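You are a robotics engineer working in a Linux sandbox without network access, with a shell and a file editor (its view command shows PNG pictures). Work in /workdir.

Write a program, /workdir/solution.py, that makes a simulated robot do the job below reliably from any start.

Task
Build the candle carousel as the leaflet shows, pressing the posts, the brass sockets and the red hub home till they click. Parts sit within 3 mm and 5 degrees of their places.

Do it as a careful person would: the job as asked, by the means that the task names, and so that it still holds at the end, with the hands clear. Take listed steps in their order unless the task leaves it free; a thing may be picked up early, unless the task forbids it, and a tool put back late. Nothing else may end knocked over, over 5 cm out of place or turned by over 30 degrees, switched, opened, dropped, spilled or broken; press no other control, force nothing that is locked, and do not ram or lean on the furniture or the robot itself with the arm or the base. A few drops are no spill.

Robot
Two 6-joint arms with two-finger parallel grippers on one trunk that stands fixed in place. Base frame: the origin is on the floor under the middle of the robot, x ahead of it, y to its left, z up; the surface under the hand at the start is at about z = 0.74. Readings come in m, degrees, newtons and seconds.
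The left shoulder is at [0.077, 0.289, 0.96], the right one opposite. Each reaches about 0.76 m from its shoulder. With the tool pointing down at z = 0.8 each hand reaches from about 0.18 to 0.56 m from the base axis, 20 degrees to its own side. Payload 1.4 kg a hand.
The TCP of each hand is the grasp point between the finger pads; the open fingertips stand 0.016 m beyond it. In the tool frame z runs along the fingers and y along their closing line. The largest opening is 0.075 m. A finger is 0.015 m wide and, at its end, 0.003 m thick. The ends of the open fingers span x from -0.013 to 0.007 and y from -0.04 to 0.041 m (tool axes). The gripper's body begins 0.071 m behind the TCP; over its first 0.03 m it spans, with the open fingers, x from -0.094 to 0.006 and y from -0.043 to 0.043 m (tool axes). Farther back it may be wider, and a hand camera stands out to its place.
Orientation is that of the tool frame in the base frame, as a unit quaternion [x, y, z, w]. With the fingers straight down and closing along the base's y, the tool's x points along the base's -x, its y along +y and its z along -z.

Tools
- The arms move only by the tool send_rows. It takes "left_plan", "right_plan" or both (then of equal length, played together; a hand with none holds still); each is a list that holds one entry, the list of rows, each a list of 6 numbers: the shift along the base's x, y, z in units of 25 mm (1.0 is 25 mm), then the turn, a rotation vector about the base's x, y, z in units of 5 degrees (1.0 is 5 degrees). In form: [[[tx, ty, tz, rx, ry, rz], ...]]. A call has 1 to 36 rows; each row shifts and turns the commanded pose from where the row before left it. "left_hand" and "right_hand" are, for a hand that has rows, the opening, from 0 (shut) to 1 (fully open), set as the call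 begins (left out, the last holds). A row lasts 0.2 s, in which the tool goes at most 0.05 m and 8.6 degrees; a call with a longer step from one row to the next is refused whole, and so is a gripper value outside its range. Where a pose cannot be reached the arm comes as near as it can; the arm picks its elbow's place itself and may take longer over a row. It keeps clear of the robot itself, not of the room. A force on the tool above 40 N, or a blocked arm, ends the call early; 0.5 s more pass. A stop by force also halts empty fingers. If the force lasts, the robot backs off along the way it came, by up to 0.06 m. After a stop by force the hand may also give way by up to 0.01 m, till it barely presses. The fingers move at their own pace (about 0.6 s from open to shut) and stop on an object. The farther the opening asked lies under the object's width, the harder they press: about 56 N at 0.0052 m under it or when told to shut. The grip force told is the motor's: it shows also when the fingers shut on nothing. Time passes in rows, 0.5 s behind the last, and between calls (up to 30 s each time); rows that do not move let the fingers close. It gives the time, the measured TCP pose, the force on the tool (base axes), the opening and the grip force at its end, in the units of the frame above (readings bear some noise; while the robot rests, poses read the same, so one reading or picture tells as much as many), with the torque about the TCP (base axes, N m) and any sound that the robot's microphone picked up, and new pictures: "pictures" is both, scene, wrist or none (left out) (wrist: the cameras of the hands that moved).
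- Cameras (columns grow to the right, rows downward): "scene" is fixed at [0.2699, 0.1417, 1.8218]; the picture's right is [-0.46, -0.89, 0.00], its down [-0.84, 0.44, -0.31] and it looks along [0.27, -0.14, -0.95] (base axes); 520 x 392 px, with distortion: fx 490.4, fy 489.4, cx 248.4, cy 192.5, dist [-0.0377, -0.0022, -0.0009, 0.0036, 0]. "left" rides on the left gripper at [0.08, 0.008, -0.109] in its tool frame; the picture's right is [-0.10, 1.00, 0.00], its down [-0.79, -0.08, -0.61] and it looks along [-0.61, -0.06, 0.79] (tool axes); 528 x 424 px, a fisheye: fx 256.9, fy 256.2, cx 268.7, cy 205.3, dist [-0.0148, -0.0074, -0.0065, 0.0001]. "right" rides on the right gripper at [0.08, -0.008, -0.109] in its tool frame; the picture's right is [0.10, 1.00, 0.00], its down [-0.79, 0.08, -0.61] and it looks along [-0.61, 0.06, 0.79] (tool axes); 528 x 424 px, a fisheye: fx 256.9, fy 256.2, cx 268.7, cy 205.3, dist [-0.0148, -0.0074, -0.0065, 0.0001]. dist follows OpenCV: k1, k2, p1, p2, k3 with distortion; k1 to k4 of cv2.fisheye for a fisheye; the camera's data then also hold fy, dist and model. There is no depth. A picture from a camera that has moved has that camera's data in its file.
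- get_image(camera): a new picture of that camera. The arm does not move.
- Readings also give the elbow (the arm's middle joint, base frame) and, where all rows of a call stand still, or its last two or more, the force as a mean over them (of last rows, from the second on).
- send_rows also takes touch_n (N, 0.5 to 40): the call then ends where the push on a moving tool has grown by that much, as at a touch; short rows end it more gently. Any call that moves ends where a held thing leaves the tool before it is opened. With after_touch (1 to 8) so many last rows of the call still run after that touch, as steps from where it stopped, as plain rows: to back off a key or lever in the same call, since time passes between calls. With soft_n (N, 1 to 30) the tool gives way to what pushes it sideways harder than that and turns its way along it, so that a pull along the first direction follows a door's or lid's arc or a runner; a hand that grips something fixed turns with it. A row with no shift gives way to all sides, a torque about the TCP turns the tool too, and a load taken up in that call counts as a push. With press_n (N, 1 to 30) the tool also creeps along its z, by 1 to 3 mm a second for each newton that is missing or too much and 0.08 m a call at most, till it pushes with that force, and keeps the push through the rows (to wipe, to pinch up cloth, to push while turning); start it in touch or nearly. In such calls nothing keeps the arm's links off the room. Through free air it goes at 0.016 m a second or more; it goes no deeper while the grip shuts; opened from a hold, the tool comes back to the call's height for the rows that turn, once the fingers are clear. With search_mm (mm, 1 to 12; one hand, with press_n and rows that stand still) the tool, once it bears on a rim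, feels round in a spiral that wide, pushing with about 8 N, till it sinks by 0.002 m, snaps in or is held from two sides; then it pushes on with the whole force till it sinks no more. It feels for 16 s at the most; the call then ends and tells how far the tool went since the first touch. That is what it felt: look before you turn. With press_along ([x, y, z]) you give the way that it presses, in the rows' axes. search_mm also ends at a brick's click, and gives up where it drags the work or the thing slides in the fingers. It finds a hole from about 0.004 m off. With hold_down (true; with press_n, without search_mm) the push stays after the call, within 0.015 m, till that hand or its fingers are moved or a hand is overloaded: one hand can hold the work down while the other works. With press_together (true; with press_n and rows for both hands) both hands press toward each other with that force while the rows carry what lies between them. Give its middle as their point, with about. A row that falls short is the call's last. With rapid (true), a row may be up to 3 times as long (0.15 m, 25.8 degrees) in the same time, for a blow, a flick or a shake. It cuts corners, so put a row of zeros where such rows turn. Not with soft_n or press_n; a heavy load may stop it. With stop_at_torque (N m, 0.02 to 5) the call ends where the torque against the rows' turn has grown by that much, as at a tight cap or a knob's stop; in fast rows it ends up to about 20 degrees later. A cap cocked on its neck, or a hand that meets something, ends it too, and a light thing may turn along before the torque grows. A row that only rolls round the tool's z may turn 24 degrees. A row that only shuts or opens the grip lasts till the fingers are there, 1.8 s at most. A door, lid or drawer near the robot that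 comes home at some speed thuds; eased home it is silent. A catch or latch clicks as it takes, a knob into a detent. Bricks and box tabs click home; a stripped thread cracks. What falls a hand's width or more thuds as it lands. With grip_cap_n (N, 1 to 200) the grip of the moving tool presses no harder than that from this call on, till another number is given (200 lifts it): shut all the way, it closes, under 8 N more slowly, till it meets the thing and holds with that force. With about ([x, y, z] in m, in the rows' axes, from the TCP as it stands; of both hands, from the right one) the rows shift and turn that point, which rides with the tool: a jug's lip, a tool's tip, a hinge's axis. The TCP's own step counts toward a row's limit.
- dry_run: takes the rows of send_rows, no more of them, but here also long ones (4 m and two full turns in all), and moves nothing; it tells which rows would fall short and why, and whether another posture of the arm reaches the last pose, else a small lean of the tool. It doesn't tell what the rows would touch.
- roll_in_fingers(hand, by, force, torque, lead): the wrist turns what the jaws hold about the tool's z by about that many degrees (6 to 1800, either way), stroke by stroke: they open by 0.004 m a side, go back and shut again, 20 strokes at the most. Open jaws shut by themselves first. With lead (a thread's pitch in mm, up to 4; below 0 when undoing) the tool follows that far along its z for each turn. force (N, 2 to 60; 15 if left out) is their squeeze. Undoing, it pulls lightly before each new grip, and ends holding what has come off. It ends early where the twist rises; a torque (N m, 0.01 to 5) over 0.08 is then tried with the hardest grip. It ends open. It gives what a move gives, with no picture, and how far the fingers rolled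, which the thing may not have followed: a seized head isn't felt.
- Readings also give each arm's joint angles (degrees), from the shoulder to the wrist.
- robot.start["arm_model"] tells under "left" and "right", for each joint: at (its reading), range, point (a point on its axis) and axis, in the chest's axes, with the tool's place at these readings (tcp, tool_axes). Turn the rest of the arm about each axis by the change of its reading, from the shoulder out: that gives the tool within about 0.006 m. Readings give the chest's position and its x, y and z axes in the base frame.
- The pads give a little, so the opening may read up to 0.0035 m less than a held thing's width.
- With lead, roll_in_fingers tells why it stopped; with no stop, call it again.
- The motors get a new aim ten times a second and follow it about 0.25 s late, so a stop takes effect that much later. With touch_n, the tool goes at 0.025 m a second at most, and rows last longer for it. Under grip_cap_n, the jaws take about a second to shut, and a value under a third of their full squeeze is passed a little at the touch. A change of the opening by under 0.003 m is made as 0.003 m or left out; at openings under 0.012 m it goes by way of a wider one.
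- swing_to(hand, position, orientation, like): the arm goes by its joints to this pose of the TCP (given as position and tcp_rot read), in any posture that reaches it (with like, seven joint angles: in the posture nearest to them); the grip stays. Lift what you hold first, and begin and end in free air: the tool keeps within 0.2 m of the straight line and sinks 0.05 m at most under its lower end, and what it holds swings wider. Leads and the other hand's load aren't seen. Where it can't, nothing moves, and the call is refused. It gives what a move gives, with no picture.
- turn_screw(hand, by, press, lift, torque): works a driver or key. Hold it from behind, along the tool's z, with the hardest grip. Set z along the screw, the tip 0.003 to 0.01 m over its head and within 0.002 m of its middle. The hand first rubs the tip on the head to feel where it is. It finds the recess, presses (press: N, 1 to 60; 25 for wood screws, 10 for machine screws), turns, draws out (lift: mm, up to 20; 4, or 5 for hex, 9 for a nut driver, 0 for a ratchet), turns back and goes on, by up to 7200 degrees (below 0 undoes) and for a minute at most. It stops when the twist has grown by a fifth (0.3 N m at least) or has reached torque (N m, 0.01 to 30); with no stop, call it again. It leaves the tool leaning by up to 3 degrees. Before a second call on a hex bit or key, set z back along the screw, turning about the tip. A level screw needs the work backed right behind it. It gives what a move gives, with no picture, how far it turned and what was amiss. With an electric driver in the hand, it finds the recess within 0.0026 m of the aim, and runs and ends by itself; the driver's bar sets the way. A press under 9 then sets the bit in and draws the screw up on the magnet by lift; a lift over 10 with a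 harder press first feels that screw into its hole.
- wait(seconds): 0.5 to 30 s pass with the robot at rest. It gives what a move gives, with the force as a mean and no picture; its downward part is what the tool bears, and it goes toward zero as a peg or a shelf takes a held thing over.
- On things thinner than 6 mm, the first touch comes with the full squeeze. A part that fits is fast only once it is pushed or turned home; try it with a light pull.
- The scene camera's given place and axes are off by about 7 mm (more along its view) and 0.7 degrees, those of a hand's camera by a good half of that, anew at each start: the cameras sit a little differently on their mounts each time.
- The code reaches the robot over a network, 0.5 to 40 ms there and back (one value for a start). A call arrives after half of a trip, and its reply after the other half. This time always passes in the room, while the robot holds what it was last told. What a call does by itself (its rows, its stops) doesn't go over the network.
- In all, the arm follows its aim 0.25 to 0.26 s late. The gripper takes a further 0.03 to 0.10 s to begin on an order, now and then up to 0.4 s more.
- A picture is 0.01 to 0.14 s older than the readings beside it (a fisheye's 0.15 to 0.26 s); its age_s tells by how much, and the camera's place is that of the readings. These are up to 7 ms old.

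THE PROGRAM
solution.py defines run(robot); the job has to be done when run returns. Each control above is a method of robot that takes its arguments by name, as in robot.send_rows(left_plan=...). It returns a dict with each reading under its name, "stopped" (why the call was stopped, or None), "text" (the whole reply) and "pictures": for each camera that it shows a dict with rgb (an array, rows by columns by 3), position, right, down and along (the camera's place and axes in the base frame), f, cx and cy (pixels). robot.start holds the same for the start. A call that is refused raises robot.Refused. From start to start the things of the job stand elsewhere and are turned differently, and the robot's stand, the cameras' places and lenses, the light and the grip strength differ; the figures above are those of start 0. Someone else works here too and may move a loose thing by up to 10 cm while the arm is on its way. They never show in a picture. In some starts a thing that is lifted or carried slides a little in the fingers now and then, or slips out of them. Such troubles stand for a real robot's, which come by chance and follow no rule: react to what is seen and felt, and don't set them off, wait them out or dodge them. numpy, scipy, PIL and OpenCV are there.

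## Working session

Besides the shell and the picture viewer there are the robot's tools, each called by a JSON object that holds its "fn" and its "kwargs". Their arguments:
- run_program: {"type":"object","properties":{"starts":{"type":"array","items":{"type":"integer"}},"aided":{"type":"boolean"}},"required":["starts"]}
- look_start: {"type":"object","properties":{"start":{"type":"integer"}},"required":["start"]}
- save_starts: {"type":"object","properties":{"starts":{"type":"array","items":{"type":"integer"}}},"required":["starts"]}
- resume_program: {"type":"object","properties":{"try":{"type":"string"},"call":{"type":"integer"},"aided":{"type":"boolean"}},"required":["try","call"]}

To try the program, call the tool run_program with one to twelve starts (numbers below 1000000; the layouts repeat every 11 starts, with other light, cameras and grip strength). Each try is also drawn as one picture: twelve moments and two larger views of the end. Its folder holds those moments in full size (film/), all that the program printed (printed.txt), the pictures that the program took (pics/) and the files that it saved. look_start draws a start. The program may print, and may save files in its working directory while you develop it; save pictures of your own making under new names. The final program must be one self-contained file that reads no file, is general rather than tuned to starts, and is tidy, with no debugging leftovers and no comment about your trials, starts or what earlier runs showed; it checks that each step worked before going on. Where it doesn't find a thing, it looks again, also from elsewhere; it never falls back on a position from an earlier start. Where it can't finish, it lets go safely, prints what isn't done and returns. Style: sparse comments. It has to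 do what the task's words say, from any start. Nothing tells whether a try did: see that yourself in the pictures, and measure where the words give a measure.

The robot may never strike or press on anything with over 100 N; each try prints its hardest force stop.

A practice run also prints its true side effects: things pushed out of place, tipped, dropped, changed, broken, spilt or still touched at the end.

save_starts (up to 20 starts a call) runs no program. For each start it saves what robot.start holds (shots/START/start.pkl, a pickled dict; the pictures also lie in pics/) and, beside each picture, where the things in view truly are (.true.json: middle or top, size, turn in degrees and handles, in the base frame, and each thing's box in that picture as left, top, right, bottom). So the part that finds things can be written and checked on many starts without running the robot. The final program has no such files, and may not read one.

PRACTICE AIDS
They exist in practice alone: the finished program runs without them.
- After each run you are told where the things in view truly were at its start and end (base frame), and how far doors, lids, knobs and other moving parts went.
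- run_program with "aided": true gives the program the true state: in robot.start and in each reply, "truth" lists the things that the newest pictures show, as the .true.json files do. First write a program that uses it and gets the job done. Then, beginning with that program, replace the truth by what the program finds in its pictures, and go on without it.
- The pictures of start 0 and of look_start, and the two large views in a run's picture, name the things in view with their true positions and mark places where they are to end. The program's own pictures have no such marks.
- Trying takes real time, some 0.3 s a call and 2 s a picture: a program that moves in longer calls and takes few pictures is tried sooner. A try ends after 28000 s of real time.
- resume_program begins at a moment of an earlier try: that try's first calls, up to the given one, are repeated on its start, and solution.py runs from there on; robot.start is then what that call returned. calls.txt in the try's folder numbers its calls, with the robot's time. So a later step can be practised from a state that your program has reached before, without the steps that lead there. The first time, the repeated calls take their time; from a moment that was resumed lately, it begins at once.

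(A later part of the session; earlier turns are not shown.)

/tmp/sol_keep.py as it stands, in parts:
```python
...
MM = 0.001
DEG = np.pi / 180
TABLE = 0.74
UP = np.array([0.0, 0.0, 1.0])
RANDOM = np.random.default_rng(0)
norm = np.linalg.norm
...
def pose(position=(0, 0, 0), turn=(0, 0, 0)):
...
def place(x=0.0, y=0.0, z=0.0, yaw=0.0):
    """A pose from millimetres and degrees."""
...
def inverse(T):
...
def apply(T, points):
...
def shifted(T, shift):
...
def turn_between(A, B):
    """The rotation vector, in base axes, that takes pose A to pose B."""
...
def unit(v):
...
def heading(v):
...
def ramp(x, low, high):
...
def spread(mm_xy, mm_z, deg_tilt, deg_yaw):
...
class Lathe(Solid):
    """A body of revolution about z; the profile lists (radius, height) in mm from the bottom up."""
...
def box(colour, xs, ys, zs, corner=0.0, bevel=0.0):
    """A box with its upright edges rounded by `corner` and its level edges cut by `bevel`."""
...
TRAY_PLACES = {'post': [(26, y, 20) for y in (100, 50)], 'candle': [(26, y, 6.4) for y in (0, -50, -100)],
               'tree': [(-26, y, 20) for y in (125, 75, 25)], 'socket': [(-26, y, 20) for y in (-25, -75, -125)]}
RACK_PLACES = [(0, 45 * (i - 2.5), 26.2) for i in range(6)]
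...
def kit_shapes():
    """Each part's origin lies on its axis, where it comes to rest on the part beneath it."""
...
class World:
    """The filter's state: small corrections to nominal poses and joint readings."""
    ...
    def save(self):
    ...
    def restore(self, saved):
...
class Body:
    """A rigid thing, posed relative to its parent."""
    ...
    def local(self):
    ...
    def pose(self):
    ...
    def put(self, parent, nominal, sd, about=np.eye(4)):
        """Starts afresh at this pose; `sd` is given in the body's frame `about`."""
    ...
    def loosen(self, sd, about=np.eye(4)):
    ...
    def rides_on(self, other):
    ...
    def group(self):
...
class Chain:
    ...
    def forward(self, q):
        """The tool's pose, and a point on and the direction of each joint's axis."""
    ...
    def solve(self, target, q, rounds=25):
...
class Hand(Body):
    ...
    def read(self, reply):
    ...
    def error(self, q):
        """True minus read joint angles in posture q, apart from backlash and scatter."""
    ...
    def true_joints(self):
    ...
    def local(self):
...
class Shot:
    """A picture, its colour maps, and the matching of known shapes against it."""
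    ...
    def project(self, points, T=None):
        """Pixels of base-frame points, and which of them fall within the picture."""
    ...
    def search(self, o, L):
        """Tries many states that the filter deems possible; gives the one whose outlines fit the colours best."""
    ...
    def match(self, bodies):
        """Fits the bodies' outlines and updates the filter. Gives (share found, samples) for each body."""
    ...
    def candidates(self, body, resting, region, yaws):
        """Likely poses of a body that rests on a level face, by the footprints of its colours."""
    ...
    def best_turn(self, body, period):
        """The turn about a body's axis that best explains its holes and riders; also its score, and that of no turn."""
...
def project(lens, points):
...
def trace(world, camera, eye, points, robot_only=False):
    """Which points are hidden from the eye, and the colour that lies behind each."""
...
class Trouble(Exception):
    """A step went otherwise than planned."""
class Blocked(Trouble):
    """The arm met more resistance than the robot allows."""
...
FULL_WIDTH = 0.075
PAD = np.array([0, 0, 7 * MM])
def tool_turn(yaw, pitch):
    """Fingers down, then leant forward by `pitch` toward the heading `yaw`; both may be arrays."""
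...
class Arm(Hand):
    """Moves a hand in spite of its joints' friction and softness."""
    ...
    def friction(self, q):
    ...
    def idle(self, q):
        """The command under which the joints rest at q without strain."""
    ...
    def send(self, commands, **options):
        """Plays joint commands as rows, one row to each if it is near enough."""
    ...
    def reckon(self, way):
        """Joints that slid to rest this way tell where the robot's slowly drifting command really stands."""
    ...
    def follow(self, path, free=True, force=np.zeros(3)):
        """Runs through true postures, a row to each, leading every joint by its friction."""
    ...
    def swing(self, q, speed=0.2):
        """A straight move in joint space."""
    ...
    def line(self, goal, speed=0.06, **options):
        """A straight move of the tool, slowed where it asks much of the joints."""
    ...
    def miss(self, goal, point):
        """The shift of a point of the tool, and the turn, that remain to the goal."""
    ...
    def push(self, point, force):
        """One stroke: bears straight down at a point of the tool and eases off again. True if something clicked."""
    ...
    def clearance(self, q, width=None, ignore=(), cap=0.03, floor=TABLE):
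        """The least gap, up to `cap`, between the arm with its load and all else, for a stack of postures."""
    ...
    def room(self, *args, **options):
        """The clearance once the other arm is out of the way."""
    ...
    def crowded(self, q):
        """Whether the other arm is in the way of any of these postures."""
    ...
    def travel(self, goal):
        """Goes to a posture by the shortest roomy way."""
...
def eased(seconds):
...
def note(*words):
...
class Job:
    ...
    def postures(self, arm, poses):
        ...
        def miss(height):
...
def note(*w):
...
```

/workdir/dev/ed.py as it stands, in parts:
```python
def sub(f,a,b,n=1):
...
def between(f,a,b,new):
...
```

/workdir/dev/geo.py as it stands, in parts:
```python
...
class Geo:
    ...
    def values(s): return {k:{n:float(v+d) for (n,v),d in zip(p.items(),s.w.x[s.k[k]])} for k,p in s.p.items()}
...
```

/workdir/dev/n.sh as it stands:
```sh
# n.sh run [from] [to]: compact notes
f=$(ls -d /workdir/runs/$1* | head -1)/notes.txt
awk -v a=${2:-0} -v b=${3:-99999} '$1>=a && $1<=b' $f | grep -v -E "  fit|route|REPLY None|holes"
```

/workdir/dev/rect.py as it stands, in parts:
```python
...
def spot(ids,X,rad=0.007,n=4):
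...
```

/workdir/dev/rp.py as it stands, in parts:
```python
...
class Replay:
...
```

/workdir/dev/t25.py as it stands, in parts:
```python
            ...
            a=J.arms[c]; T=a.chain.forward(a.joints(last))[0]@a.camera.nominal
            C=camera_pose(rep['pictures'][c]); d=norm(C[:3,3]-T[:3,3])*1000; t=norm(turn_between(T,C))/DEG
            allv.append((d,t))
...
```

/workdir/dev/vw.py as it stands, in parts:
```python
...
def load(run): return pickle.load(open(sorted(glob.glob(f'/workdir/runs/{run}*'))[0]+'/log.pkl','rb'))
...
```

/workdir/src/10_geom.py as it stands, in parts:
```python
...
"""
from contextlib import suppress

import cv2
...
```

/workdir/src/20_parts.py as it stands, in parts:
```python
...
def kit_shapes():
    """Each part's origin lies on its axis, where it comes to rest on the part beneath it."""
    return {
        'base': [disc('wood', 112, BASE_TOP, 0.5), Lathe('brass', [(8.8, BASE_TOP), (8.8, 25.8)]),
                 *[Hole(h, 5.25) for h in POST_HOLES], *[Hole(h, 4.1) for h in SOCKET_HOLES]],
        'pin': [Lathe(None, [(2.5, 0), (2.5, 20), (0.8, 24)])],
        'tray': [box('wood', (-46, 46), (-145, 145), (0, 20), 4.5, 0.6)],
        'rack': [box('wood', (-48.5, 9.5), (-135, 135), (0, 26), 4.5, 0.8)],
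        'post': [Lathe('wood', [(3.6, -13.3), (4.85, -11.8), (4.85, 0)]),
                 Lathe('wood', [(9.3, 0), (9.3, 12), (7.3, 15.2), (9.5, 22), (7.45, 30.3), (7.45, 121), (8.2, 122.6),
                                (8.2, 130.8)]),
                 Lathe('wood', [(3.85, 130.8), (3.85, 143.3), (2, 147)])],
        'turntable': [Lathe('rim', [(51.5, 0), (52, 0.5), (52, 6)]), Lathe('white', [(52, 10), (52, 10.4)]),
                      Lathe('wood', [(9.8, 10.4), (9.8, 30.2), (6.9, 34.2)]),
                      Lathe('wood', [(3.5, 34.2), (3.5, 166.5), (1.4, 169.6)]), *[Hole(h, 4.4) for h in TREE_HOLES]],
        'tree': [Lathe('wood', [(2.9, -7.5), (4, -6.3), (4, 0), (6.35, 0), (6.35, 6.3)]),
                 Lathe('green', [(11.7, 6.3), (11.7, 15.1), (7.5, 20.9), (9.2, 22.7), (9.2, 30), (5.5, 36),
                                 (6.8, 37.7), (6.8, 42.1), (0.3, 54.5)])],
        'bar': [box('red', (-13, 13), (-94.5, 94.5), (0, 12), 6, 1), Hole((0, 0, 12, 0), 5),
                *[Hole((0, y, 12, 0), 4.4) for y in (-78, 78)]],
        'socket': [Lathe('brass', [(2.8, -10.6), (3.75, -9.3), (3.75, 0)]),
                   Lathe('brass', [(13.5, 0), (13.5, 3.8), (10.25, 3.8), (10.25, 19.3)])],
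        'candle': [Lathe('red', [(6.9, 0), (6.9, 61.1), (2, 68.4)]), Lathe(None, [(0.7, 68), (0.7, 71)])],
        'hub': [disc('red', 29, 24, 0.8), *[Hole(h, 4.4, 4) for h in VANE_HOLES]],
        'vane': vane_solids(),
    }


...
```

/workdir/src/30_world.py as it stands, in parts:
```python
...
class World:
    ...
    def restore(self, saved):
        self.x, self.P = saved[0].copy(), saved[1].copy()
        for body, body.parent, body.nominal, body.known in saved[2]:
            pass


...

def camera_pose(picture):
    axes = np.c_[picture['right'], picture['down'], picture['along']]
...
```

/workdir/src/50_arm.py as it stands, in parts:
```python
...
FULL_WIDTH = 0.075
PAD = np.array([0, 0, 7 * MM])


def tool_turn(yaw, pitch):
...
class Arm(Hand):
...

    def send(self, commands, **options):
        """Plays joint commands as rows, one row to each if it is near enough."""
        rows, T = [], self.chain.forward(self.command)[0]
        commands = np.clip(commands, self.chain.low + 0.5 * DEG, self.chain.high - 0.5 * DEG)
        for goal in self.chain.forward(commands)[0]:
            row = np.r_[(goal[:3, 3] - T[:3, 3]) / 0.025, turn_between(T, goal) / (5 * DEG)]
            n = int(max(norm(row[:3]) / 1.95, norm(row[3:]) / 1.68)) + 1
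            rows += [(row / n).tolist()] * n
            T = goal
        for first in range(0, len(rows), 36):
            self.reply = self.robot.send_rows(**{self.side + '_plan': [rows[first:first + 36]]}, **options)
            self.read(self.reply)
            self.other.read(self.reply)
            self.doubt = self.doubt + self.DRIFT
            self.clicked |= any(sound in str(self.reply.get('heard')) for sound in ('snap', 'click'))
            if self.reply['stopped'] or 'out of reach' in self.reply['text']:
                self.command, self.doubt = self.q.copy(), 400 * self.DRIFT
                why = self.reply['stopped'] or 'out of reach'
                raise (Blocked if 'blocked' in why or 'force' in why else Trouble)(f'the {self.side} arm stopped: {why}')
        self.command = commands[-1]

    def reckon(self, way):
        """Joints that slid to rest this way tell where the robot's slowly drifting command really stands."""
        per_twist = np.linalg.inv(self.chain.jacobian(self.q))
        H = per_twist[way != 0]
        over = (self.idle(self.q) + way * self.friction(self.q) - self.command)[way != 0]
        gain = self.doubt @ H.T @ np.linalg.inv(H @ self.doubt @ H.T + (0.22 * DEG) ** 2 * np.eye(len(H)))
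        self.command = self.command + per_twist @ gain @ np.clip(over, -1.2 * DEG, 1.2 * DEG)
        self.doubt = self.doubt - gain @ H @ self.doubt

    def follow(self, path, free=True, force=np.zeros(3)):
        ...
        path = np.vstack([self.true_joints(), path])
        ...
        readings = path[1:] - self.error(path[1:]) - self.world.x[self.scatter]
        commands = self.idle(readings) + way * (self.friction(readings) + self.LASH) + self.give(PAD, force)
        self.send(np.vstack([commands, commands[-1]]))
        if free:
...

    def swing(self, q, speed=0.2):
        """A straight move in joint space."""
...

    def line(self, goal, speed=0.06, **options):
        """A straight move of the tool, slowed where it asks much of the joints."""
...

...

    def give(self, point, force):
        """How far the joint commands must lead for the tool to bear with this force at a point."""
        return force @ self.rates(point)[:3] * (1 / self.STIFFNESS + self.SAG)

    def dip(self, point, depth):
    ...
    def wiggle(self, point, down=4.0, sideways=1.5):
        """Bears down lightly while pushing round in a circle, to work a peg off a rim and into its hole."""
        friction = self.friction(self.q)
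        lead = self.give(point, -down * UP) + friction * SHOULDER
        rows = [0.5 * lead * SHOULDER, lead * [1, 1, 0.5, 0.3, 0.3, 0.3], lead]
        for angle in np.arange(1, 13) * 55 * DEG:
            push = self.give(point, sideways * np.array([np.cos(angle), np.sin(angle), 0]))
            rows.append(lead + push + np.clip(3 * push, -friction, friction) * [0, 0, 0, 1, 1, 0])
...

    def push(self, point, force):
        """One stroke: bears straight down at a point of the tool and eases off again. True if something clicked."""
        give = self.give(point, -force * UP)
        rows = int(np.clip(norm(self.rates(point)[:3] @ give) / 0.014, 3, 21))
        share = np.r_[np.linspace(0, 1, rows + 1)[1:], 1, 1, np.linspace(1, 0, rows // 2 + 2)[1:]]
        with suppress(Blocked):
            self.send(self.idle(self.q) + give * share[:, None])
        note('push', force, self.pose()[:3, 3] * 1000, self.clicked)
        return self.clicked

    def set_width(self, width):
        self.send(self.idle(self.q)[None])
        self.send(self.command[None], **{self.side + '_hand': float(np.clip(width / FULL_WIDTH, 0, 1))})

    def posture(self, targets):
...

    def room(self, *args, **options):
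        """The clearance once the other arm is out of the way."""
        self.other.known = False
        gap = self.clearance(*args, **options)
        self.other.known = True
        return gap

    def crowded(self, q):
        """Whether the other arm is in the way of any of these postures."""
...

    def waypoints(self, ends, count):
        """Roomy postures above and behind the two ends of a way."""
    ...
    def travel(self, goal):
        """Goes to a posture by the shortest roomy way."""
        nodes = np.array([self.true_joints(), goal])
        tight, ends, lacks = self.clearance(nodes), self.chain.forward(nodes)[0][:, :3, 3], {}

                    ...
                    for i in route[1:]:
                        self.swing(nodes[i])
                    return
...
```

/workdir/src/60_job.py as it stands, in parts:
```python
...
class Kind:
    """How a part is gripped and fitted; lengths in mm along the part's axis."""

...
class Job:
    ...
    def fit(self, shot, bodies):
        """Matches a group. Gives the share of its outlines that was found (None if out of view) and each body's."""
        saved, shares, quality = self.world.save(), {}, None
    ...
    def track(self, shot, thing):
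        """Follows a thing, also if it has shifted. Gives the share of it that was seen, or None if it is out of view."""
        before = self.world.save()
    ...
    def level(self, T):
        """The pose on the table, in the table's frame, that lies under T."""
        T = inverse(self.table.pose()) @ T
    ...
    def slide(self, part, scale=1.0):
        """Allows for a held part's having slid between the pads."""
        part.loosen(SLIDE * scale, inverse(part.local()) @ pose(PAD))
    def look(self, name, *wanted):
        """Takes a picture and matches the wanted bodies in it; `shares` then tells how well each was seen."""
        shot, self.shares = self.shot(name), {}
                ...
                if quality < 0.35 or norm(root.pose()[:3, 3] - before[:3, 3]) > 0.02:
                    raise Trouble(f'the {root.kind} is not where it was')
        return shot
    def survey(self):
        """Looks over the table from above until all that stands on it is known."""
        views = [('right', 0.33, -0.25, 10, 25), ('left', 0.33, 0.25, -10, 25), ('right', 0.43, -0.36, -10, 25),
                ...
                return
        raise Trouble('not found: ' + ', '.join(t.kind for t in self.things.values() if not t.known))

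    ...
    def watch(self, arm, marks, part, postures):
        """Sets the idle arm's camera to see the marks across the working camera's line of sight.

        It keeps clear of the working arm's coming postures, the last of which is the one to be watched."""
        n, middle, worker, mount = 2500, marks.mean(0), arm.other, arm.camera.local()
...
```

```bash
cd /workdir/dev; cat t6.py; cat ed.py; cat lib.py; cat res.py; python3 - <<'E'
import pickle
L=pickle.load(open('/workdir/runs/023_start37/log.pkl','rb'))
for i in (429,430,431,432): print(i,L[i][0],len(L[i][1].get('right_plan',[[]])[0]),L[i][2].get('clock'))
print(sorted({t['name'] for n,k,r in L for t in r.get('truth') or []}))
E
```

```text
from rp import *
def put(p,h,s): p.put(h,s,np.zeros(6))
def show(j,part,host,seat):
    kind=KINDS[part.kind]; arm=j.arms[kind.side]
    g,l=j.grips(part.kind)
    t,sp=j.rate(arm,part,part.pose(),g,[],0.03); f,fs=j.rate(arm,part,host.pose()@seat,g,[],kind.depth+0.015)
    i=(np.minimum(t,f)+0.2*(t+f)+l).argmax()
    q=arm.posture(shifted(fs[i]@g[i],UP*kind.depth))[0]/DEG; q0=arm.posture(sp[i]@g[i])[0]/DEG
    put(part,host,seat)
    return '%s p%.0f %.0f/%.0f e%.0f/%.0f'%(part.kind[:4],np.arccos(-g[i][2,2])/DEG,max(t[i]*1e3,-99),max(f[i]*1e3,-99),q0[2],q[2])
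def evaluate(run,x,y):
    r=Replay(run); j=r.job; c=[c for c in pickle.load(open(f'/workdir/runs/{r.run}/ck.pkl','rb')).values() if c['done']==0][0]
    r.state(c['n'],after=True); j.world.P=c['P']; b=j.base
    for a in j.arms.values():
        way=1 if a.side=='left' else -1
        a.q=a.posture(shifted(tool_turn(way*0.5,0.1),(0.24,way*0.43,0.98)))[0]
    T=b.pose(); T[:2,3]=x,y; put(b,j.table,j.level(T)); out=[]
    for n,(p,h,holes) in enumerate(j.steps()):
        seat=place(*holes[0])
        if p.kind=='tree': seat=place(*holes[n-3]); put(j.turntable,b,place(z=27.2,yaw=175-holes[n-3][3]))
        if p.kind=='vane':
            seat=place(*holes[n-14]); a=j.arms['left']
            put(j.turntable,b,place(z=27.2,yaw=(heading(b.pose()[:3,3]-a.chain.points[0])-heading(b.pose()[:3,0]))/DEG-8-holes[n-14][3]))
        if n in (3,4,10,15,17,18): put(p,h,seat)
        else: out.append(show(j,p,h,seat))
    print(x,y,' | '.join(out),flush=True)
for xy in sys.argv[2:]: evaluate(sys.argv[1],*map(float,xy.split(',')))
def sub(f,a,b,n=1):
    f='/workdir/src/'+{'g':'10_geom','p':'20_parts','w':'30_world','s':'40_see','a':'50_arm','j':'60_job','k':'55_scene','h':'58_plan','r':'70_run'}.get(f,f)+'.py'
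    s=open(f).read(); assert s.count(a)>=1,(f,a); assert n==0 or s.count(a)==1,('many',f,a); open(f,'w').write(s.replace(a,b))
def between(f,a,b,new):
    f='/workdir/src/'+{'g':'10_geom','p':'20_parts','w':'30_world','s':'40_see','a':'50_arm','j':'60_job','k':'55_scene','h':'58_plan','r':'70_run'}.get(f,f)+'.py'
    s=open(f).read(); assert s.count(a)==1,(f,a); i=s.index(a); j=len(s) if b is None else s.index(b,i+1); open(f,'w').write(s[:i]+new+s[j:])
import glob, pickle, sys, os
sys.path.insert(0,'/workdir/dev')
from vw import *
for f in sorted(glob.glob('/workdir/src/[0-9]*.py')): exec(compile(open(f).read(),f,'exec'))
np.set_printoptions(precision=2,suppress=True,linewidth=190)
def overlay(shot,bodies,scale=2,rgb=None,wire=False):
    im=cv2.resize(shot.lens['rgb'],None,fx=scale,fy=scale,interpolation=cv2.INTER_CUBIC) if rgb is None else rgb
    P=lambda u:tuple(int(v) for v in np.round((np.array(u)+0.5)*scale-0.5))
    if wire:
        for b in bodies:
            for s in b.solids:
                k=s.outline(apply(inverse(b.pose()),shot.camera.pose()[:3,3]))
                for a,c in zip(s.a[k],s.b[k]):
                    uv,ok=shot.project(apply(b.pose(),np.linspace(a,c,8)))
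                    for i in range(7):
                        if ok[i] and ok[i+1]: cv2.line(im,P(uv[i]),P(uv[i+1]),(0,255,255),1)
        return im
    o=shot.outline(bodies)
    if o is None: return im
    off,m=shot.edges(o); w=(m*np.exp(-0.5*(off/0.9)**2)).sum(0)
    for u,a,pl in zip(o['uv'],w,o['plain']):
        cv2.circle(im,P(u),1 if scale>2 else 0,(0,255,255) if a>0.1 else (0,0,255) if pl else (255,0,255),-1)
    return im
def truth(r,name): return [t for t in r.get('truth',[]) if name in t['name']]
# res.py RUN step [stop]: builds solution.py that resumes at the start of a step
import sys,glob,pickle,base64,os
d=sorted(glob.glob(f'/workdir/runs/{sys.argv[1]}*'))[0]; ck=pickle.load(open(d+'/ck.pkl','rb')); start=pickle.load(open(d+'/log.pkl','rb'))[0][2]
c=next(c for c in ck.values() if c['done']==int(sys.argv[2]))
extra=f"\nRESUME = {base64.b64encode(pickle.dumps((start,c)))!r}\n"
if len(sys.argv)>3: extra+=f"_steps = Job.steps\nJob.steps = lambda s: _steps(s)[:{sys.argv[3]}]\n"
open('/tmp/res.py','w').write(extra); os.system('sh /workdir/dev/mk.sh /tmp/res.py'); print(d.split('/')[-1],'call',c['n'])
429 send_rows 16 666.6
430 send_rows 8 668.8
431 send_rows 16 671.6
432 send_rows 1 672.4
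['carousel base', 'cross bar', 'fir tree', 'small candle', 'turned post', 'turntable', 'vane']
```

```bash
cd /workdir/dev; ls -d ../runs/*start28; python3 - <<'E'
import pickle,glob,numpy as np
np.set_printoptions(precision=3,suppress=True,linewidth=200)
for d in glob.glob('/workdir/runs/*start28'):
    L=pickle.load(open(d+'/log.pkl','rb'))
    prev=None
    for i,(n,k,r) in enumerate(L):
        b=[t for t in r.get('truth') or [] if t['name']=='carousel base']
        if b and prev is not None and np.linalg.norm(np.array(b[0]['centre'])-prev)>0.004:
            for j in range(i-3,i+2):
                rr=L[j][2]; bb=[t for t in rr.get('truth') or [] if t['name']=='carousel base']
                print(j,L[j][0],rr.get('clock'),rr.get('left_position'),rr.get('right_position'),bb and (bb[0]['centre'],bb[0]['yaw']))
            print()
        if b: prev=np.array(b[0]['centre'])
E
python3 - <<'E'
import pickle,glob,numpy as np
L=pickle.load(open('/workdir/runs/018_start7/log.pkl','rb'))
for j in range(277,len(L)):
    rr=L[j][2]; bb=[t for t in rr.get('truth') or [] if t['name']=='cross bar']
    print(j,L[j][0],rr.get('clock'),rr.get('right_position'),rr.get('right_width'),rr.get('right_grasp_force'),bb and (bb[0]['centre'],bb[0]['yaw'],bb[0]['tilt']),rr.get('heard'))
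E
```

```text
../runs/006_start28
22 send_rows 50.4 [0.3278, 0.3298, 0.9662] [0.4922, -0.2508, 0.9455] ([0.464, -0.04, 0.765], -84.0)
23 send_rows 52.2 [0.3278, 0.3298, 0.9662] [0.5712, -0.2375, 0.9602] ([0.464, -0.04, 0.765], -84.0)
24 send_rows 54.5 [0.3278, 0.3298, 0.9662] [0.376, -0.1406, 0.9473] ([0.464, -0.04, 0.765], -84.0)
25 send_rows 56.7 [0.3279, 0.3294, 0.9666] [0.4691, -0.0439, 0.8682] ([0.411, -0.061, 0.765], -85.0)
26 send_rows 59.0 [0.3279, 0.3294, 0.9667] [0.4634, -0.0467, 0.815] ([0.39, -0.07, 0.765], -85.0)

23 send_rows 52.2 [0.3278, 0.3298, 0.9662] [0.5712, -0.2375, 0.9602] ([0.464, -0.04, 0.765], -84.0)
24 send_rows 54.5 [0.3278, 0.3298, 0.9662] [0.376, -0.1406, 0.9473] ([0.464, -0.04, 0.765], -84.0)
25 send_rows 56.7 [0.3279, 0.3294, 0.9666] [0.4691, -0.0439, 0.8682] ([0.411, -0.061, 0.765], -85.0)
26 send_rows 59.0 [0.3279, 0.3294, 0.9667] [0.4634, -0.0467, 0.815] ([0.39, -0.07, 0.765], -85.0)
27 send_rows 60.8 [0.3279, 0.3294, 0.9667] [0.4327, -0.099, 0.8875] ([0.39, -0.07, 0.765], -85.0)

277 send_rows 412.9 [0.3525, -0.2683, 0.7559] 0.0403 0.0 ([0.365, -0.303, 0.746], -75.0, 0) None
278 get_image None None None None ([0.365, -0.303, 0.746], -75.0, 0) None
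279 send_rows 413.8 [0.3521, -0.2686, 0.7559] 0.0403 0.0 ([0.365, -0.303, 0.746], -75.0, 0) None
280 send_rows 414.7 [0.3521, -0.2678, 0.7559] 0.0248 52.8 ([0.365, -0.303, 0.746], -75.0, 0) None
281 send_rows 416.9 [0.3526, -0.2681, 0.7859] 0.0 37.5 ([0.365, -0.301, 0.746], -73.0, 0) None
```

```bash
cd /workdir/dev; cp -r ../src /tmp/src_023; cat > /tmp/e1.py <<'E'
from ed import *
sub('g','from contextlib import suppress\n','import re\nfrom contextlib import contextmanager, suppress\n')
between('a','    def send(self, commands, **options):','    def reckon(self, way):','''    def send(self, commands, **options):
        """Plays joint commands as rows, one row to each if it is near enough."""
        path = [self.command]
        for command in np.clip(commands, self.chain.low + 0.5 * DEG, self.chain.high - 0.5 * DEG):
            A, B = self.chain.forward(np.array([path[-1], command]))[0]
            count = int(max(norm(B[:3, 3] - A[:3, 3]) / 0.04, norm(turn_between(A, B)) / (7 * DEG))) + 1
            path += list(np.linspace(path[-1], command, count + 1)[1:])
        T = self.chain.forward(np.array(path))[0]
        shifts = np.diff(T[:, :3, 3], axis=0)
        rows = np.c_[shifts / 0.025, turn_between(T[:-1], T[1:]) / (5 * DEG)].tolist()
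        for first in range(0, len(rows), 36):
            reply = self.robot.send_rows(**{self.side + '_plan': [rows[first:first + 36]]}, **options)
            self.read(reply)
            self.other.read(reply)
            self.doubt = self.doubt + self.DRIFT
            self.clicked |= any(sound in str(reply.get('heard')) for sound in ('snap', 'click'))
            if reply['stopped']:
                self.command, self.doubt = self.q.copy(), 400 * self.DRIFT
                blocked = 'blocked' in reply['stopped'] or 'force' in reply['stopped']
                raise (Blocked if blocked else Trouble)(f"the {self.side} arm {reply['stopped']}")
            short = re.search(r'\\(row (\\d+): ([^;]*); short by ([\\d.]+) m', reply['text'])
            if short:
                i = first + int(short[1]) - 1
                share = max(1 - float(short[3]) / (norm(shifts[i]) + 1e-6), 0)
                self.command, self.doubt = path[i] + share * (path[i + 1] - path[i]), 400 * self.DRIFT
                raise Blocked(f'the {self.side} arm fell short: {short[2]}')
        self.command = path[-1]

''')
between('a','    def swing(self, q, speed=0.2):','    def line(self','''    def swing(self, q, pace=1.0):
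        """A straight move in joint space."""
        start = self.true_joints()
        T = self.chain.forward(np.linspace(start, q, 9))[0]
        length = norm(np.diff(T[:, :3, 3], axis=0), axis=1).sum() + 0.25 * norm(turn_between(T[:-1], T[1:]), axis=1).sum()
        seconds = max(length / 0.2, np.abs(q - start).max() / (25 * DEG))
        self.follow(start + (q - start) * eased(seconds / pace)[:, None])

''')
sub('a','''    def give(self, point, force):
        """How far the joint commands must lead for the tool to bear with this force at a point."""
        return force @ self.rates(point)[:3] * (1 / self.STIFFNESS + self.SAG)
''','''    def give(self, rates, force):
        """How far the joint commands must lead for a point that moves at these rates to bear with a force."""
        return force @ rates[..., :3, :] * (1 / self.STIFFNESS + self.SAG)
''')
sub('a','self.give(PAD, force)','self.give(self.rates(PAD), force)')
sub('a','''        friction = self.friction(self.q)
        lead = self.give(point, -down * UP)''','''        friction, rates = self.friction(self.q), self.rates(point)
        lead = self.give(rates, -down * UP)''')
sub('a','self.give(point, sideways','self.give(rates, sideways')
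between('a','    def push(self, point, force):','    def set_width','''    def push(self, point, force):
        """One stroke: bears straight down at a point of the tool and eases off again. True if something clicked."""
        rest, rates = self.idle(self.q), self.rates(point)
        give = self.give(rates, -force * UP)
        rows = int(np.clip(norm(rates[:3] @ give) / 0.014, 3, 21))
        share = np.r_[np.linspace(0, 1, rows + 1)[1:], 1, 1, np.linspace(1, 0, rows // 2 + 2)[1:]]
        try:
            self.send(rest + give * share[:, None])
        except Blocked:
            self.send(np.linspace(self.command, rest, 5)[1:])
        note('push', force, self.pose()[:3, 3] * 1000, self.clicked)
        return self.clicked

''')
between('a','    def room(self, *args','    def crowded','''    def room(self, *args, **options):
        """The clearance once the other arm is out of the way."""
        with left_out(self.other):
            return self.clearance(*args, **options)

''')
sub('a','''    def waypoints(self, ends, count):''','''    def way_out(self, q, gauge):
        """The end of the straight line that best leads from a tight posture into the open."""
        T, start = self.chain.forward(q)[0], gauge(q[None], cap=0.04)[0]
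        back = -unit((T[:3, 2] + 0.3 * unit(T[:3, 3] - self.chain.points[0])) * [1, 1, 0])
        ways = unit(np.array([up * UP + away * back + aside * np.cross(UP, back) for up in (0, 0.4, 1)
                              for away in (-0.4, 0, 0.4, 1) for aside in (-0.5, 0, 0.5) if up or away or aside]))
        paths, costs, options = np.tile(q, (len(ways), 1)), np.zeros(len(ways)), [(10 * max(ROOMY - start, 0), q)]
        for distance in np.r_[0.004, np.arange(0.01, 0.16, 0.01)] if start < ROOMY else ():
            paths, reached = self.chain.solve(shifted(np.tile(T, (len(ways), 1, 1)), ways * distance), paths, 6)
            gaps = gauge(paths, cap=0.04)
            costs = costs + 0.002 + 0.25 * np.maximum(ROOMY - gaps, 0) + 20 * np.maximum(start - 0.5 * MM - gaps, 0)
            k = np.flatnonzero(reached & (paths[:, 2] > 22 * DEG) & (paths[:, 2] < 154 * DEG))
            options += zip(costs[k] + 10 * np.maximum(ROOMY - gaps[k], 0), paths[k])
            k = k[costs[k] < min(cost for cost, _ in options)]
            ways, paths, costs = ways[k], paths[k], costs[k]
            if not len(k):
                break
        return self.chain.forward(min(options, key=lambda option: option[0])[1])[0]

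    def withdraw(self):
        """Leaves a tight spot."""
        goal = self.way_out(self.true_joints(), self.clearance)
        note('withdraw', self.miss(goal, PAD)[:3] * 1000)
        if norm(self.miss(goal, PAD)[:3]) > 2 * MM:
            self.line(goal)

    def waypoints(self, ends, count):''')
sub('a','''        """Goes to a posture by the shortest roomy way."""
''','''        """Goes to a posture by the shortest roomy way."""
        self.withdraw()
''')
sub('a','self.swing(nodes[i])','self.swing(nodes[i], 1 - allowed)')
sub('a','PAD = np.array([0, 0, 7 * MM])\n','PAD = np.array([0, 0, 7 * MM])\nROOMY = 0.033\n')
sub('w','''def camera_pose(picture):''','''@contextmanager
def left_out(*bodies):
    """Reckons as if these bodies were not there."""
    known = [body.known for body in bodies]
    for body in bodies:
        body.known = False
    yield
    for body, was in zip(bodies, known):
        body.known = was


def camera_pose(picture):''')
sub('w','''        for body, body.parent, body.nominal, body.known in saved[2]:
            pass
''','''        for body, *state in saved[2]:
            body.parent, body.nominal, body.known = state
''')
sub('p',"""        'socket': [Lathe('brass', [(2.8, -10.6)""","""        'socket': [Lathe('brass', [(2.8, -10.6)""")
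E
python3 /tmp/e1.py; sh n.sh 023_start34 415 428 | cut -c1-150; grep -E "^42[0-5]" ../runs/023_start34/notes.txt | cut -c1-200; python3 t14.py 023_start34 418 426 right | cut -c1-180; python3 - <<'E'
from rp import *
r=Replay('023_start34')
for i in range(420,428): print(i,r.L[i][0],r.L[i][2].get('right_width'),r.L[i][2].get('right_grasp_force'),r.L[i][1].get('right_hand'))
E
```

```text
423 grip miss [0.29 -0.40 1.18 -0.47 0.13 0.05]
425 width 0.0259 51.8
425 TROUBLE the socket was not gripped
426 plan socket 5 9.85 8.45
422   fit right tray:0.84/52 cand:0.91/44 cand:0.90/51 cand:0.78/0 sock:0.84/57 s2.5
423 grip miss [0.29 -0.40 1.18 -0.47 0.13 0.05]
425 width 0.0259 51.8
425 TROUBLE the socket was not gripped
418 5 rows [ 12.5  -3.9 -28.6  -0.7   0.6  -0.2] pos [ 537.8 -482.5  813.2] q [-19.9  36.3 107.   -8.7  92.2  -3.2] F [-5.7, 2.2, 3.3] t 657.0 
419 {'camera': 'right'} None [('right', 0.203)]
420 3 rows [-6.4  3.9  4.4  1.   0.5 -0.5] pos [ 537.  -480.4  811.2] q [-19.8  36.3 107.2  -8.7  91.9  -3.1] F [-0.2, 0.0, -0.5] t 658.5 
421 6 rows [ -9.1  -1.8 -37.5  -1.3   2.   -0.3] pos [ 536.  -481.3  791.6] q [-19.8  39.  108.3 -12.8  92.3  -3.1] F [0.6, -0.1, 2.2] t 660.4 
422 {'camera': 'right'} None [('right', 0.219)]
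423 3 rows [ 8.4  2.  16.   1.2 -1.9  0. ] pos [ 535.  -480.3  787.7] q [-19.8  39.4 108.4 -12.9  92.2  -3.1] F [-0.4, -0.2, -0.2] t 661.8 
424 1 rows [-0.3  0.7 -1.7  0.1  0.1  0.1] pos [ 534.9 -480.5  787.6] q [-19.8  39.4 108.4 -12.9  92.2  -3.1] F [0.5, 0.4, -0.7] t 662.5 
425 1 rows [0. 0. 0. 0. 0. 0.] pos [ 535.  -480.3  787.6] q [-19.8  39.4 108.4 -12.9  92.2  -3.1] F [-1.3, 0.3, 0.2] t 663.6 
426 5 rows [ 4.5 -2.7 43.  -0.5 -1.2 -0.1] pos [ 531.3 -480.3  810.4] q [-19.9  35.8 107.9  -8.1  92.3  -3.2] F [1.0, -0.9, -3.9] t 665.2 
420 send_rows 0.0371 0.0 None
421 send_rows 0.0371 0.1 None
422 get_image None None None
423 send_rows 0.0371 0.1 None
424 send_rows 0.0371 0.0 None
425 send_rows 0.0259 51.8 0.0
426 send_rows 0.0192 52.5 None
427 send_rows 0.0192 52.0 NoneTraceback (most recent call last):
  File "/tmp/e1.py", line 1, in <module>
    from ed import *
ModuleNotFoundError: No module named 'ed'
```

```bash
cd /workdir/dev; PYTHONPATH=. python3 /tmp/e1.py; cat > ../src/60_bench.py <<'E'
# ---------------------------------------------------------------- the bench

class Kind:
    """How a part is gripped and fitted; lengths in mm along the part's axis."""

    def __init__(self, side, width, grips, tip, gates, press=False, turns=None, lever=0):
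        self.side, self.width, self.grips, self.tip = side, width * MM, grips, tip * MM
        self.gates, self.depth = np.array(gates) * MM, gates[0] * MM
        self.press, self.turns, self.lever = press, turns, lever * MM
        self.opening = min(self.width + 0.016, FULL_WIDTH)


KINDS = {
    'pin': Kind('right', 5, [(0, 0, 17, 0)], 0, [0]),
    'post': Kind('right', 15, [(0, 0, z, 0) for z in (75, 90)], -13.3, [13.3], press=True),
    'turntable': Kind('left', 7, [(0, 0, z, 0) for z in (80, 95, 110)], 0, [23]),
    'tree': Kind('right', 23.8, [(0, 0, 14.5, 0)], -7.5, [7.5]),
    'bar': Kind('right', 26, [(0, y, 11.5, 90) for y in (-30, -15)], 0, [44, 16.2], turns=(0, 180), lever=78),
    'socket': Kind('right', 20.8, [(0, 0, 18, 0)], -10.6, [10.6], press=True),
    'candle': Kind('right', 14, [(0, 0, z, 0) for z in (40, 50)], 0, [15]),
    'hub': Kind('left', 58, [(0, 0, 13, 0)], 0, [16], press=True),
    'vane': Kind('left', 10, [(x, 0, 12, 0) for x in (14, 8)], -17, [17], turns=(0,), lever=15),
}
WORK_AREA = {'base': (0.3, 0.66, -0.22, 0.14), 'tray': (0.4, 0.7, -0.52, -0.18), 'rack': (0.18, 0.55, 0.08, 0.42),
             'turntable': (0.38, 0.72, 0.0, 0.36), 'hub': (0.36, 0.7, 0.12, 0.47), 'bar': (0.24, 0.56, -0.48, -0.1)}
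SEARCH_TURNS = {'tray': np.arange(-42, 43, 3), 'rack': np.arange(-51, 52, 3), 'bar': np.arange(-90, 90, 5)}
HOLE_PERIOD = {'base': 360, 'turntable': 120, 'hub': 60}
VIEWS = [('right', 0.33, -0.25, 10, 25), ('left', 0.33, 0.25, -10, 25), ('right', 0.43, -0.36, -10, 25),
         ('left', 0.43, 0.27, 10, 25), ('right', 0.40, -0.13, 40, 15), ('left', 0.40, 0.14, -40, 15),
         ('right', 0.28, -0.36, -25, 5), ('left', 0.27, 0.32, 25, 5)]
SLIDE = np.array([1.5 * MM, 0.25 * MM, 1.5 * MM, 0.6 * DEG, 2 * DEG, 0.6 * DEG])
U = np.array([1e3, 1e3, 1e3, 57.3, 57.3, 57.3])


def note(*words):
    pass


class Bench:
    """The arms, the cameras and the kit, and the looking that keeps them known."""

    def __init__(self, robot):
        self.robot, world, shapes = robot, World(), kit_shapes()
        self.world, self.shares = world, {}
        self.arms = {side: Arm(world, side, robot) for side in ('left', 'right')}
        self.arms['left'].other, self.arms['right'].other = self.arms['right'], self.arms['left']
        scene = Body(world, 'camera', (), None, camera_pose(robot.start['pictures']['scene']), spread(6, 10, 0.7, 0.7))
        self.cameras = {'scene': scene, **{side: arm.camera for side, arm in self.arms.items()}}
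        self.table = Body(world, 'table', (), None, pose((0.5, 0, TABLE)), spread(0, 1.5, 0.1, 0))
        self.trunk = Body(world, 'trunk', [box(None, (100, 172), (-520, 520), (740, 835))])
        self.trunk.solids[0].opaque = False
        self.fence = Body(world, 'fence', [box(None, (700, 900), (-700, 600), (740, 1020)),
                                           box(None, (400, 900), (-900, -545), (740, 835))])
        for solid in self.fence.solids:
            solid.opaque = False
        self.things = {kind: Body(world, kind, shapes[kind], self.table, sd=np.zeros(6)) for kind in WORK_AREA}
        self.missing = list(self.things.values())
        for thing in self.missing:
            thing.known = False
        self.base, self.turntable, self.hub = (self.things[k] for k in ('base', 'turntable', 'hub'))
        self.pin = Body(world, 'pin', shapes['pin'], self.base, place(z=26), np.zeros(6))
        self.stock = {kind: [Body(world, kind, shapes[kind], self.things['tray'], place(*p), spread(0.4, 0.3, 0.7, 0))
                             for p in places] for kind, places in TRAY_PLACES.items()}
        self.stock['vane'] = [Body(world, 'vane', shapes['vane'], self.things['rack'],
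                                   place(*p) @ pose(turn=(0, 2 * DEG, 0)), spread(0.4, 0.3, 0.7, 1)) for p in RACK_PLACES]

    def level(self, T):
        """The pose on the table, in the table's frame, that lies under T."""
        T = inverse(self.table.pose()) @ T
        return pose((*T[:2, 3], 0), UP * heading(T[:3, 0]))

    def root(self, body):
        while body.parent is not self.table and body.parent not in self.arms.values():
            body = body.parent
        return body

    def slide(self, part, scale=1.0):
        """Allows for a held part's having slid between the pads."""
        part.loosen(SLIDE * scale, inverse(part.local()) @ pose(PAD))

    def shot(self, name):
        return Shot(self.cameras[name], self.robot.get_image(camera=name)['pictures'][name])

    def fit(self, shot, bodies):
        """Matches a group. Gives the share of its outlines that was found (None if out of view) and each body's."""
        saved, shares, quality = self.world.save(), {}, None
        while bodies:
            result = shot.match(bodies)
            note('fit', shot, bodies, result)
            shares.update({b: share for b, (share, count) in zip(bodies, result) if count > 10})
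            total = sum(count for _, count in result)
            if quality is None and total > 12:
                quality = sum(share * count for share, count in result) / total - 0.05 * max(shot.surprise - 6, 0)
            bad = [b for b in bodies if shares.get(b, 1) < 0.35]
            if total > 12 and quality >= 0.35 and not bad:
                break
            self.world.restore(saved)
            if total <= 12 or quality < 0.35:
                break
            bodies = [b for b in bodies if b not in bad]
        return quality, shares

    def mishaps(self, shot, thing, quality, shares):
        """Sets the state, turn by turn, to what may have befallen a thing."""
        rotor = self.turntable
        if thing.parent is not self.table:
            self.slide(thing, np.array([3, 1, 3, 1, 4, 1]))
            yield
            for angle in (15, -15, 30, -30, 50, -50) if quality < 0.55 else ():
                thing.put(thing.parent, pose(PAD, (0, angle * DEG, 0)) @ pose(-PAD) @ thing.local(), np.zeros(6))
                self.slide(thing, np.array([3, 2, 3, 2, 4, 2]))
                yield
            return
        thing.loosen(spread(7, 0, 0, 3))
        if rotor.parent is thing:
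            rotor.loosen(spread(0, 0, 0, 8))
        yield
        if rotor.parent is thing and any(share < 0.5 for body, share in shares.items() if body.rides_on(rotor)):
            shot.match([b for b in thing.group() if not b.rides_on(rotor)])
            turn = shot.best_turn(self.hub if self.hub.parent is rotor else rotor, 360)[0]
            rotor.put(thing, rotor.local() @ place(yaw=turn), spread(0.3, 0.3, 0.5, 4))
            yield

    def track(self, shot, thing):
        """Follows a thing, also if it has shifted. Gives the share of it that was seen, or None if it is out of view."""
        def merit(quality, shares):
            return (quality or 0) + 0.2 * min(shares.values(), default=0)

        before = self.world.save()
        best = self.fit(shot, thing.group())
        if best[0] is not None and merit(*best) < 0.76:
            state = self.world.save()
            self.world.restore(before)
            for _ in self.mishaps(shot, thing, *best):
                other = self.fit(shot, thing.group())
                if merit(*other) > max(merit(*best) + 0.1, 0.55):
                    note('shifted', thing.kind, best[0], other[0])
                    best, state = other, self.world.save()
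                self.world.restore(before)
                if merit(*best) > 0.76:
                    break
            self.world.restore(state)
        if best[0] is not None and best[0] < 0.45 and thing.parent is self.table:
            found = self.find(shot, thing)
            if found:
                return found
        self.shares.update(best[1])
        return best[0]

    def find(self, shot, thing):
        """Seeks a thing where such things stand, or around where it last stood."""
        saved, last = self.world.save(), thing.pose()
        region, turns = WORK_AREA[thing.kind], SEARCH_TURNS.get(thing.kind, [0])
        if thing.known:
            region = last[[0, 0, 1, 1], 3] + [-0.14, 0.14, -0.14, 0.14]
            turns = [heading(last[:3, 0]) / DEG] if thing.kind in HOLE_PERIOD else turns
        for score, T in shot.candidates(thing, pose(UP * TABLE), region, turns):
            if score < 0.35:
                break
            thing.put(self.table, self.level(T), spread(6, 0.2, 0.1, 4))
            if thing.kind in HOLE_PERIOD and len(thing.group()) <= 2:
                shot.match([thing])
                turn, dark = shot.best_turn(thing, HOLE_PERIOD[thing.kind])
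                T = thing.pose() @ place(yaw=turn)
                self.world.restore(saved)
                note('holes', thing.kind, turn, dark)
                if dark < 0.4:
                    continue
                thing.put(self.table, self.level(T), spread(6, 0.2, 0.1, 4))
            quality, shares = self.fit(shot, thing.group())
            note('find', thing.kind, score, T[:3, 3], quality, list(shares.values()))
            if (quality or 0) > 0.6 and shares.get(thing, 1) > 0.5 and np.median(list(shares.values())) > 0.5:
                self.shares.update(shares)
                self.missing = [t for t in self.missing if t is not thing]
                return quality
            self.world.restore(saved)

    def look(self, name, *wanted):
        """Takes a picture and matches the wanted bodies in it; `shares` then tells how well each was seen."""
        shot, self.shares = self.shot(name), {}
        for root in dict.fromkeys(self.root(b) for b in wanted):
            before = root.pose()
            quality = self.track(shot, root)
            if quality is not None and quality < 0.35 and (root.parent is self.table or root.parent.side == name):
                self.missing += [root] * (root.parent is self.table)
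                raise Trouble(f'the {root.kind} is not where it was')
            if root.parent is self.table and norm(root.pose()[:3, 3] - before[:3, 3]) > 0.015:
                root.loosen(spread(10, 0, 0, 3))
                raise Trouble(f'the {root.kind} has moved')

    def scan(self, name):
        """Follows all things on the table in one picture, and seeks the missing ones."""
        shot, self.shares = self.shot(name), {}
        for thing in sorted(self.things.values(), key=lambda t: t in self.missing):
            if thing in self.missing:
                if thing.known or name == 'scene' or np.mean(WORK_AREA[thing.kind][2:]) * (1 - 2 * (name == 'right')) > -0.08:
                    self.find(shot, thing)
            elif thing.parent is self.table:
                self.track(shot, thing)

    def survey(self, least=0):
        """Looks over the table from above until all that stands on it is known."""
        for i, (side, x, y, yaw, pitch) in enumerate(VIEWS):
            if i >= least and not self.missing:
                return
            arm = self.arms[side]
            q, reach = arm.posture(np.array([shifted(tool_turn(yaw * DEG, pitch * DEG), (x, y, z)) for z in (0.96, 1, 1.04)]))
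            q = q[(reach > 0) & (arm.room(q, cap=0.08) > (0.07 if self.missing and not least else ROOMY))]
            if len(q):
                self.go(arm, q[:1])
                self.scan(side)
        if self.missing:
            for arm in self.arms.values():
                self.park(arm)
            self.scan('scene')
        if self.missing:
            raise Trouble('not found: ' + ', '.join(t.kind for t in self.missing))

    def park(self, arm):
        way = 1 if arm.side == 'left' else -1
        q = arm.posture(shifted(tool_turn(way * 0.5, 0.1), (0.24, way * 0.43, 0.98)))[0]
        if np.abs(q - arm.true_joints()).max() > 0.1:
            arm.travel(q)

    def go(self, arm, postures):
        """Travels to the first of these postures, with the other arm clear of them all."""
        if arm.crowded(postures):
            self.park(arm.other)
        try:
            arm.travel(postures[0])
        except NoWay:
            self.park(arm.other)
            arm.travel(postures[0])

    def watch(self, arm, marks, part, postures):
        """Sets the idle arm's camera to see the marks across the working camera's line of sight.

        It keeps clear of the working arm's coming postures, the last of which is the one to be watched."""
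        n, middle, worker, mount = 2500, marks.mean(0), arm.other, arm.camera.local()
        T = tool_turn(heading(middle - arm.chain.points[0]) + RANDOM.uniform(-1.3, 1.3, n), RANDOM.uniform(0.1, 1.35, n))
        ray = unit(np.c_[RANDOM.uniform(-0.55, 0.1, n), RANDOM.uniform(-0.9, 0.9, n), np.ones(n)])
        T[:, :3, 3] = middle - (T[:, :3, :3] @ (mount[:3, 3] + ray * RANDOM.uniform(0.15, 0.34, (n, 1)))[..., None])[..., 0]
        T[0] = arm.pose()
        eyes = (T @ mount)[:, :3, 3]
        sight = unit(middle - eyes)
        own_sight = unit(middle - (worker.chain.forward(postures[-1])[0] @ worker.camera.local())[:3, 3])
        merit = norm(np.cross(sight, own_sight), axis=1) / (norm(middle - eyes, axis=1) + 0.1)
        uv, seen = project(self.robot.start['pictures'][arm.side], apply(inverse(T @ mount), marks))
        merit *= ramp(-sight[:, 2], 0.05, 0.3) * ramp(-sight[:, 2], 0.95, 0.5) * seen.all(1)
        merit *= ramp(norm(uv.mean(1) - [265, 190], axis=1), 330, 120) * ramp(uv[..., 1].min(1), 20, 70)
        merit[0] *= 1.25
        order = np.argsort(-merit)[:1200]
        q, reach = arm.posture(T[order])
        order, q = order[reach > 6 * DEG][:400], q[reach > 6 * DEG][:400]
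        now = worker.q
        for posture in postures:
            worker.q = posture - worker.error(posture)
            free = arm.clearance(q, cap=0.04) > np.where(order, 0.036, 0.031) if len(q) else []
            order, q = order[free], q[free]
        with left_out(arm, part):
            hidden = np.array([trace(self.world, worker.camera, eyes[i], marks)[0].mean() for i in order[:60]])
        worker.q = now
        merit = merit[order[:60]] * (1 - hidden) ** 2
        note('watch', merit.max() if len(merit) else None, len(q), len(merit) and order[merit.argmax()])
        for i in np.argsort(-merit)[:3]:
            with suppress(NoWay):
                if order[i]:
                    arm.travel(q[i])
                return True
        self.park(arm)
        return False


E
git -C /workdir status 2>/dev/null | head -1; grep -n "hides" ../src/*.py
```

```text
../src/10_geom.py:85:    hides = True
../src/10_geom.py:188:    hides = False
../src/40_see.py:278:            if solid.hides and len(k):
../src/50_arm.py:220:                  for s in b.solids if s.hides]
../src/50_arm.py:232:                if not solid.hides:
../src/60_job.py:255:        outer = [s.distance(apply(inverse(grips), np.vstack([p.balls[:, :3] for p in part.solids if p.hides]))).min(1)
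../src/60_job.py:478:                       if b.present() and b.rides_on(self.table) and not b.rides_on(base) for s in b.solids if s.hides], 0)
```

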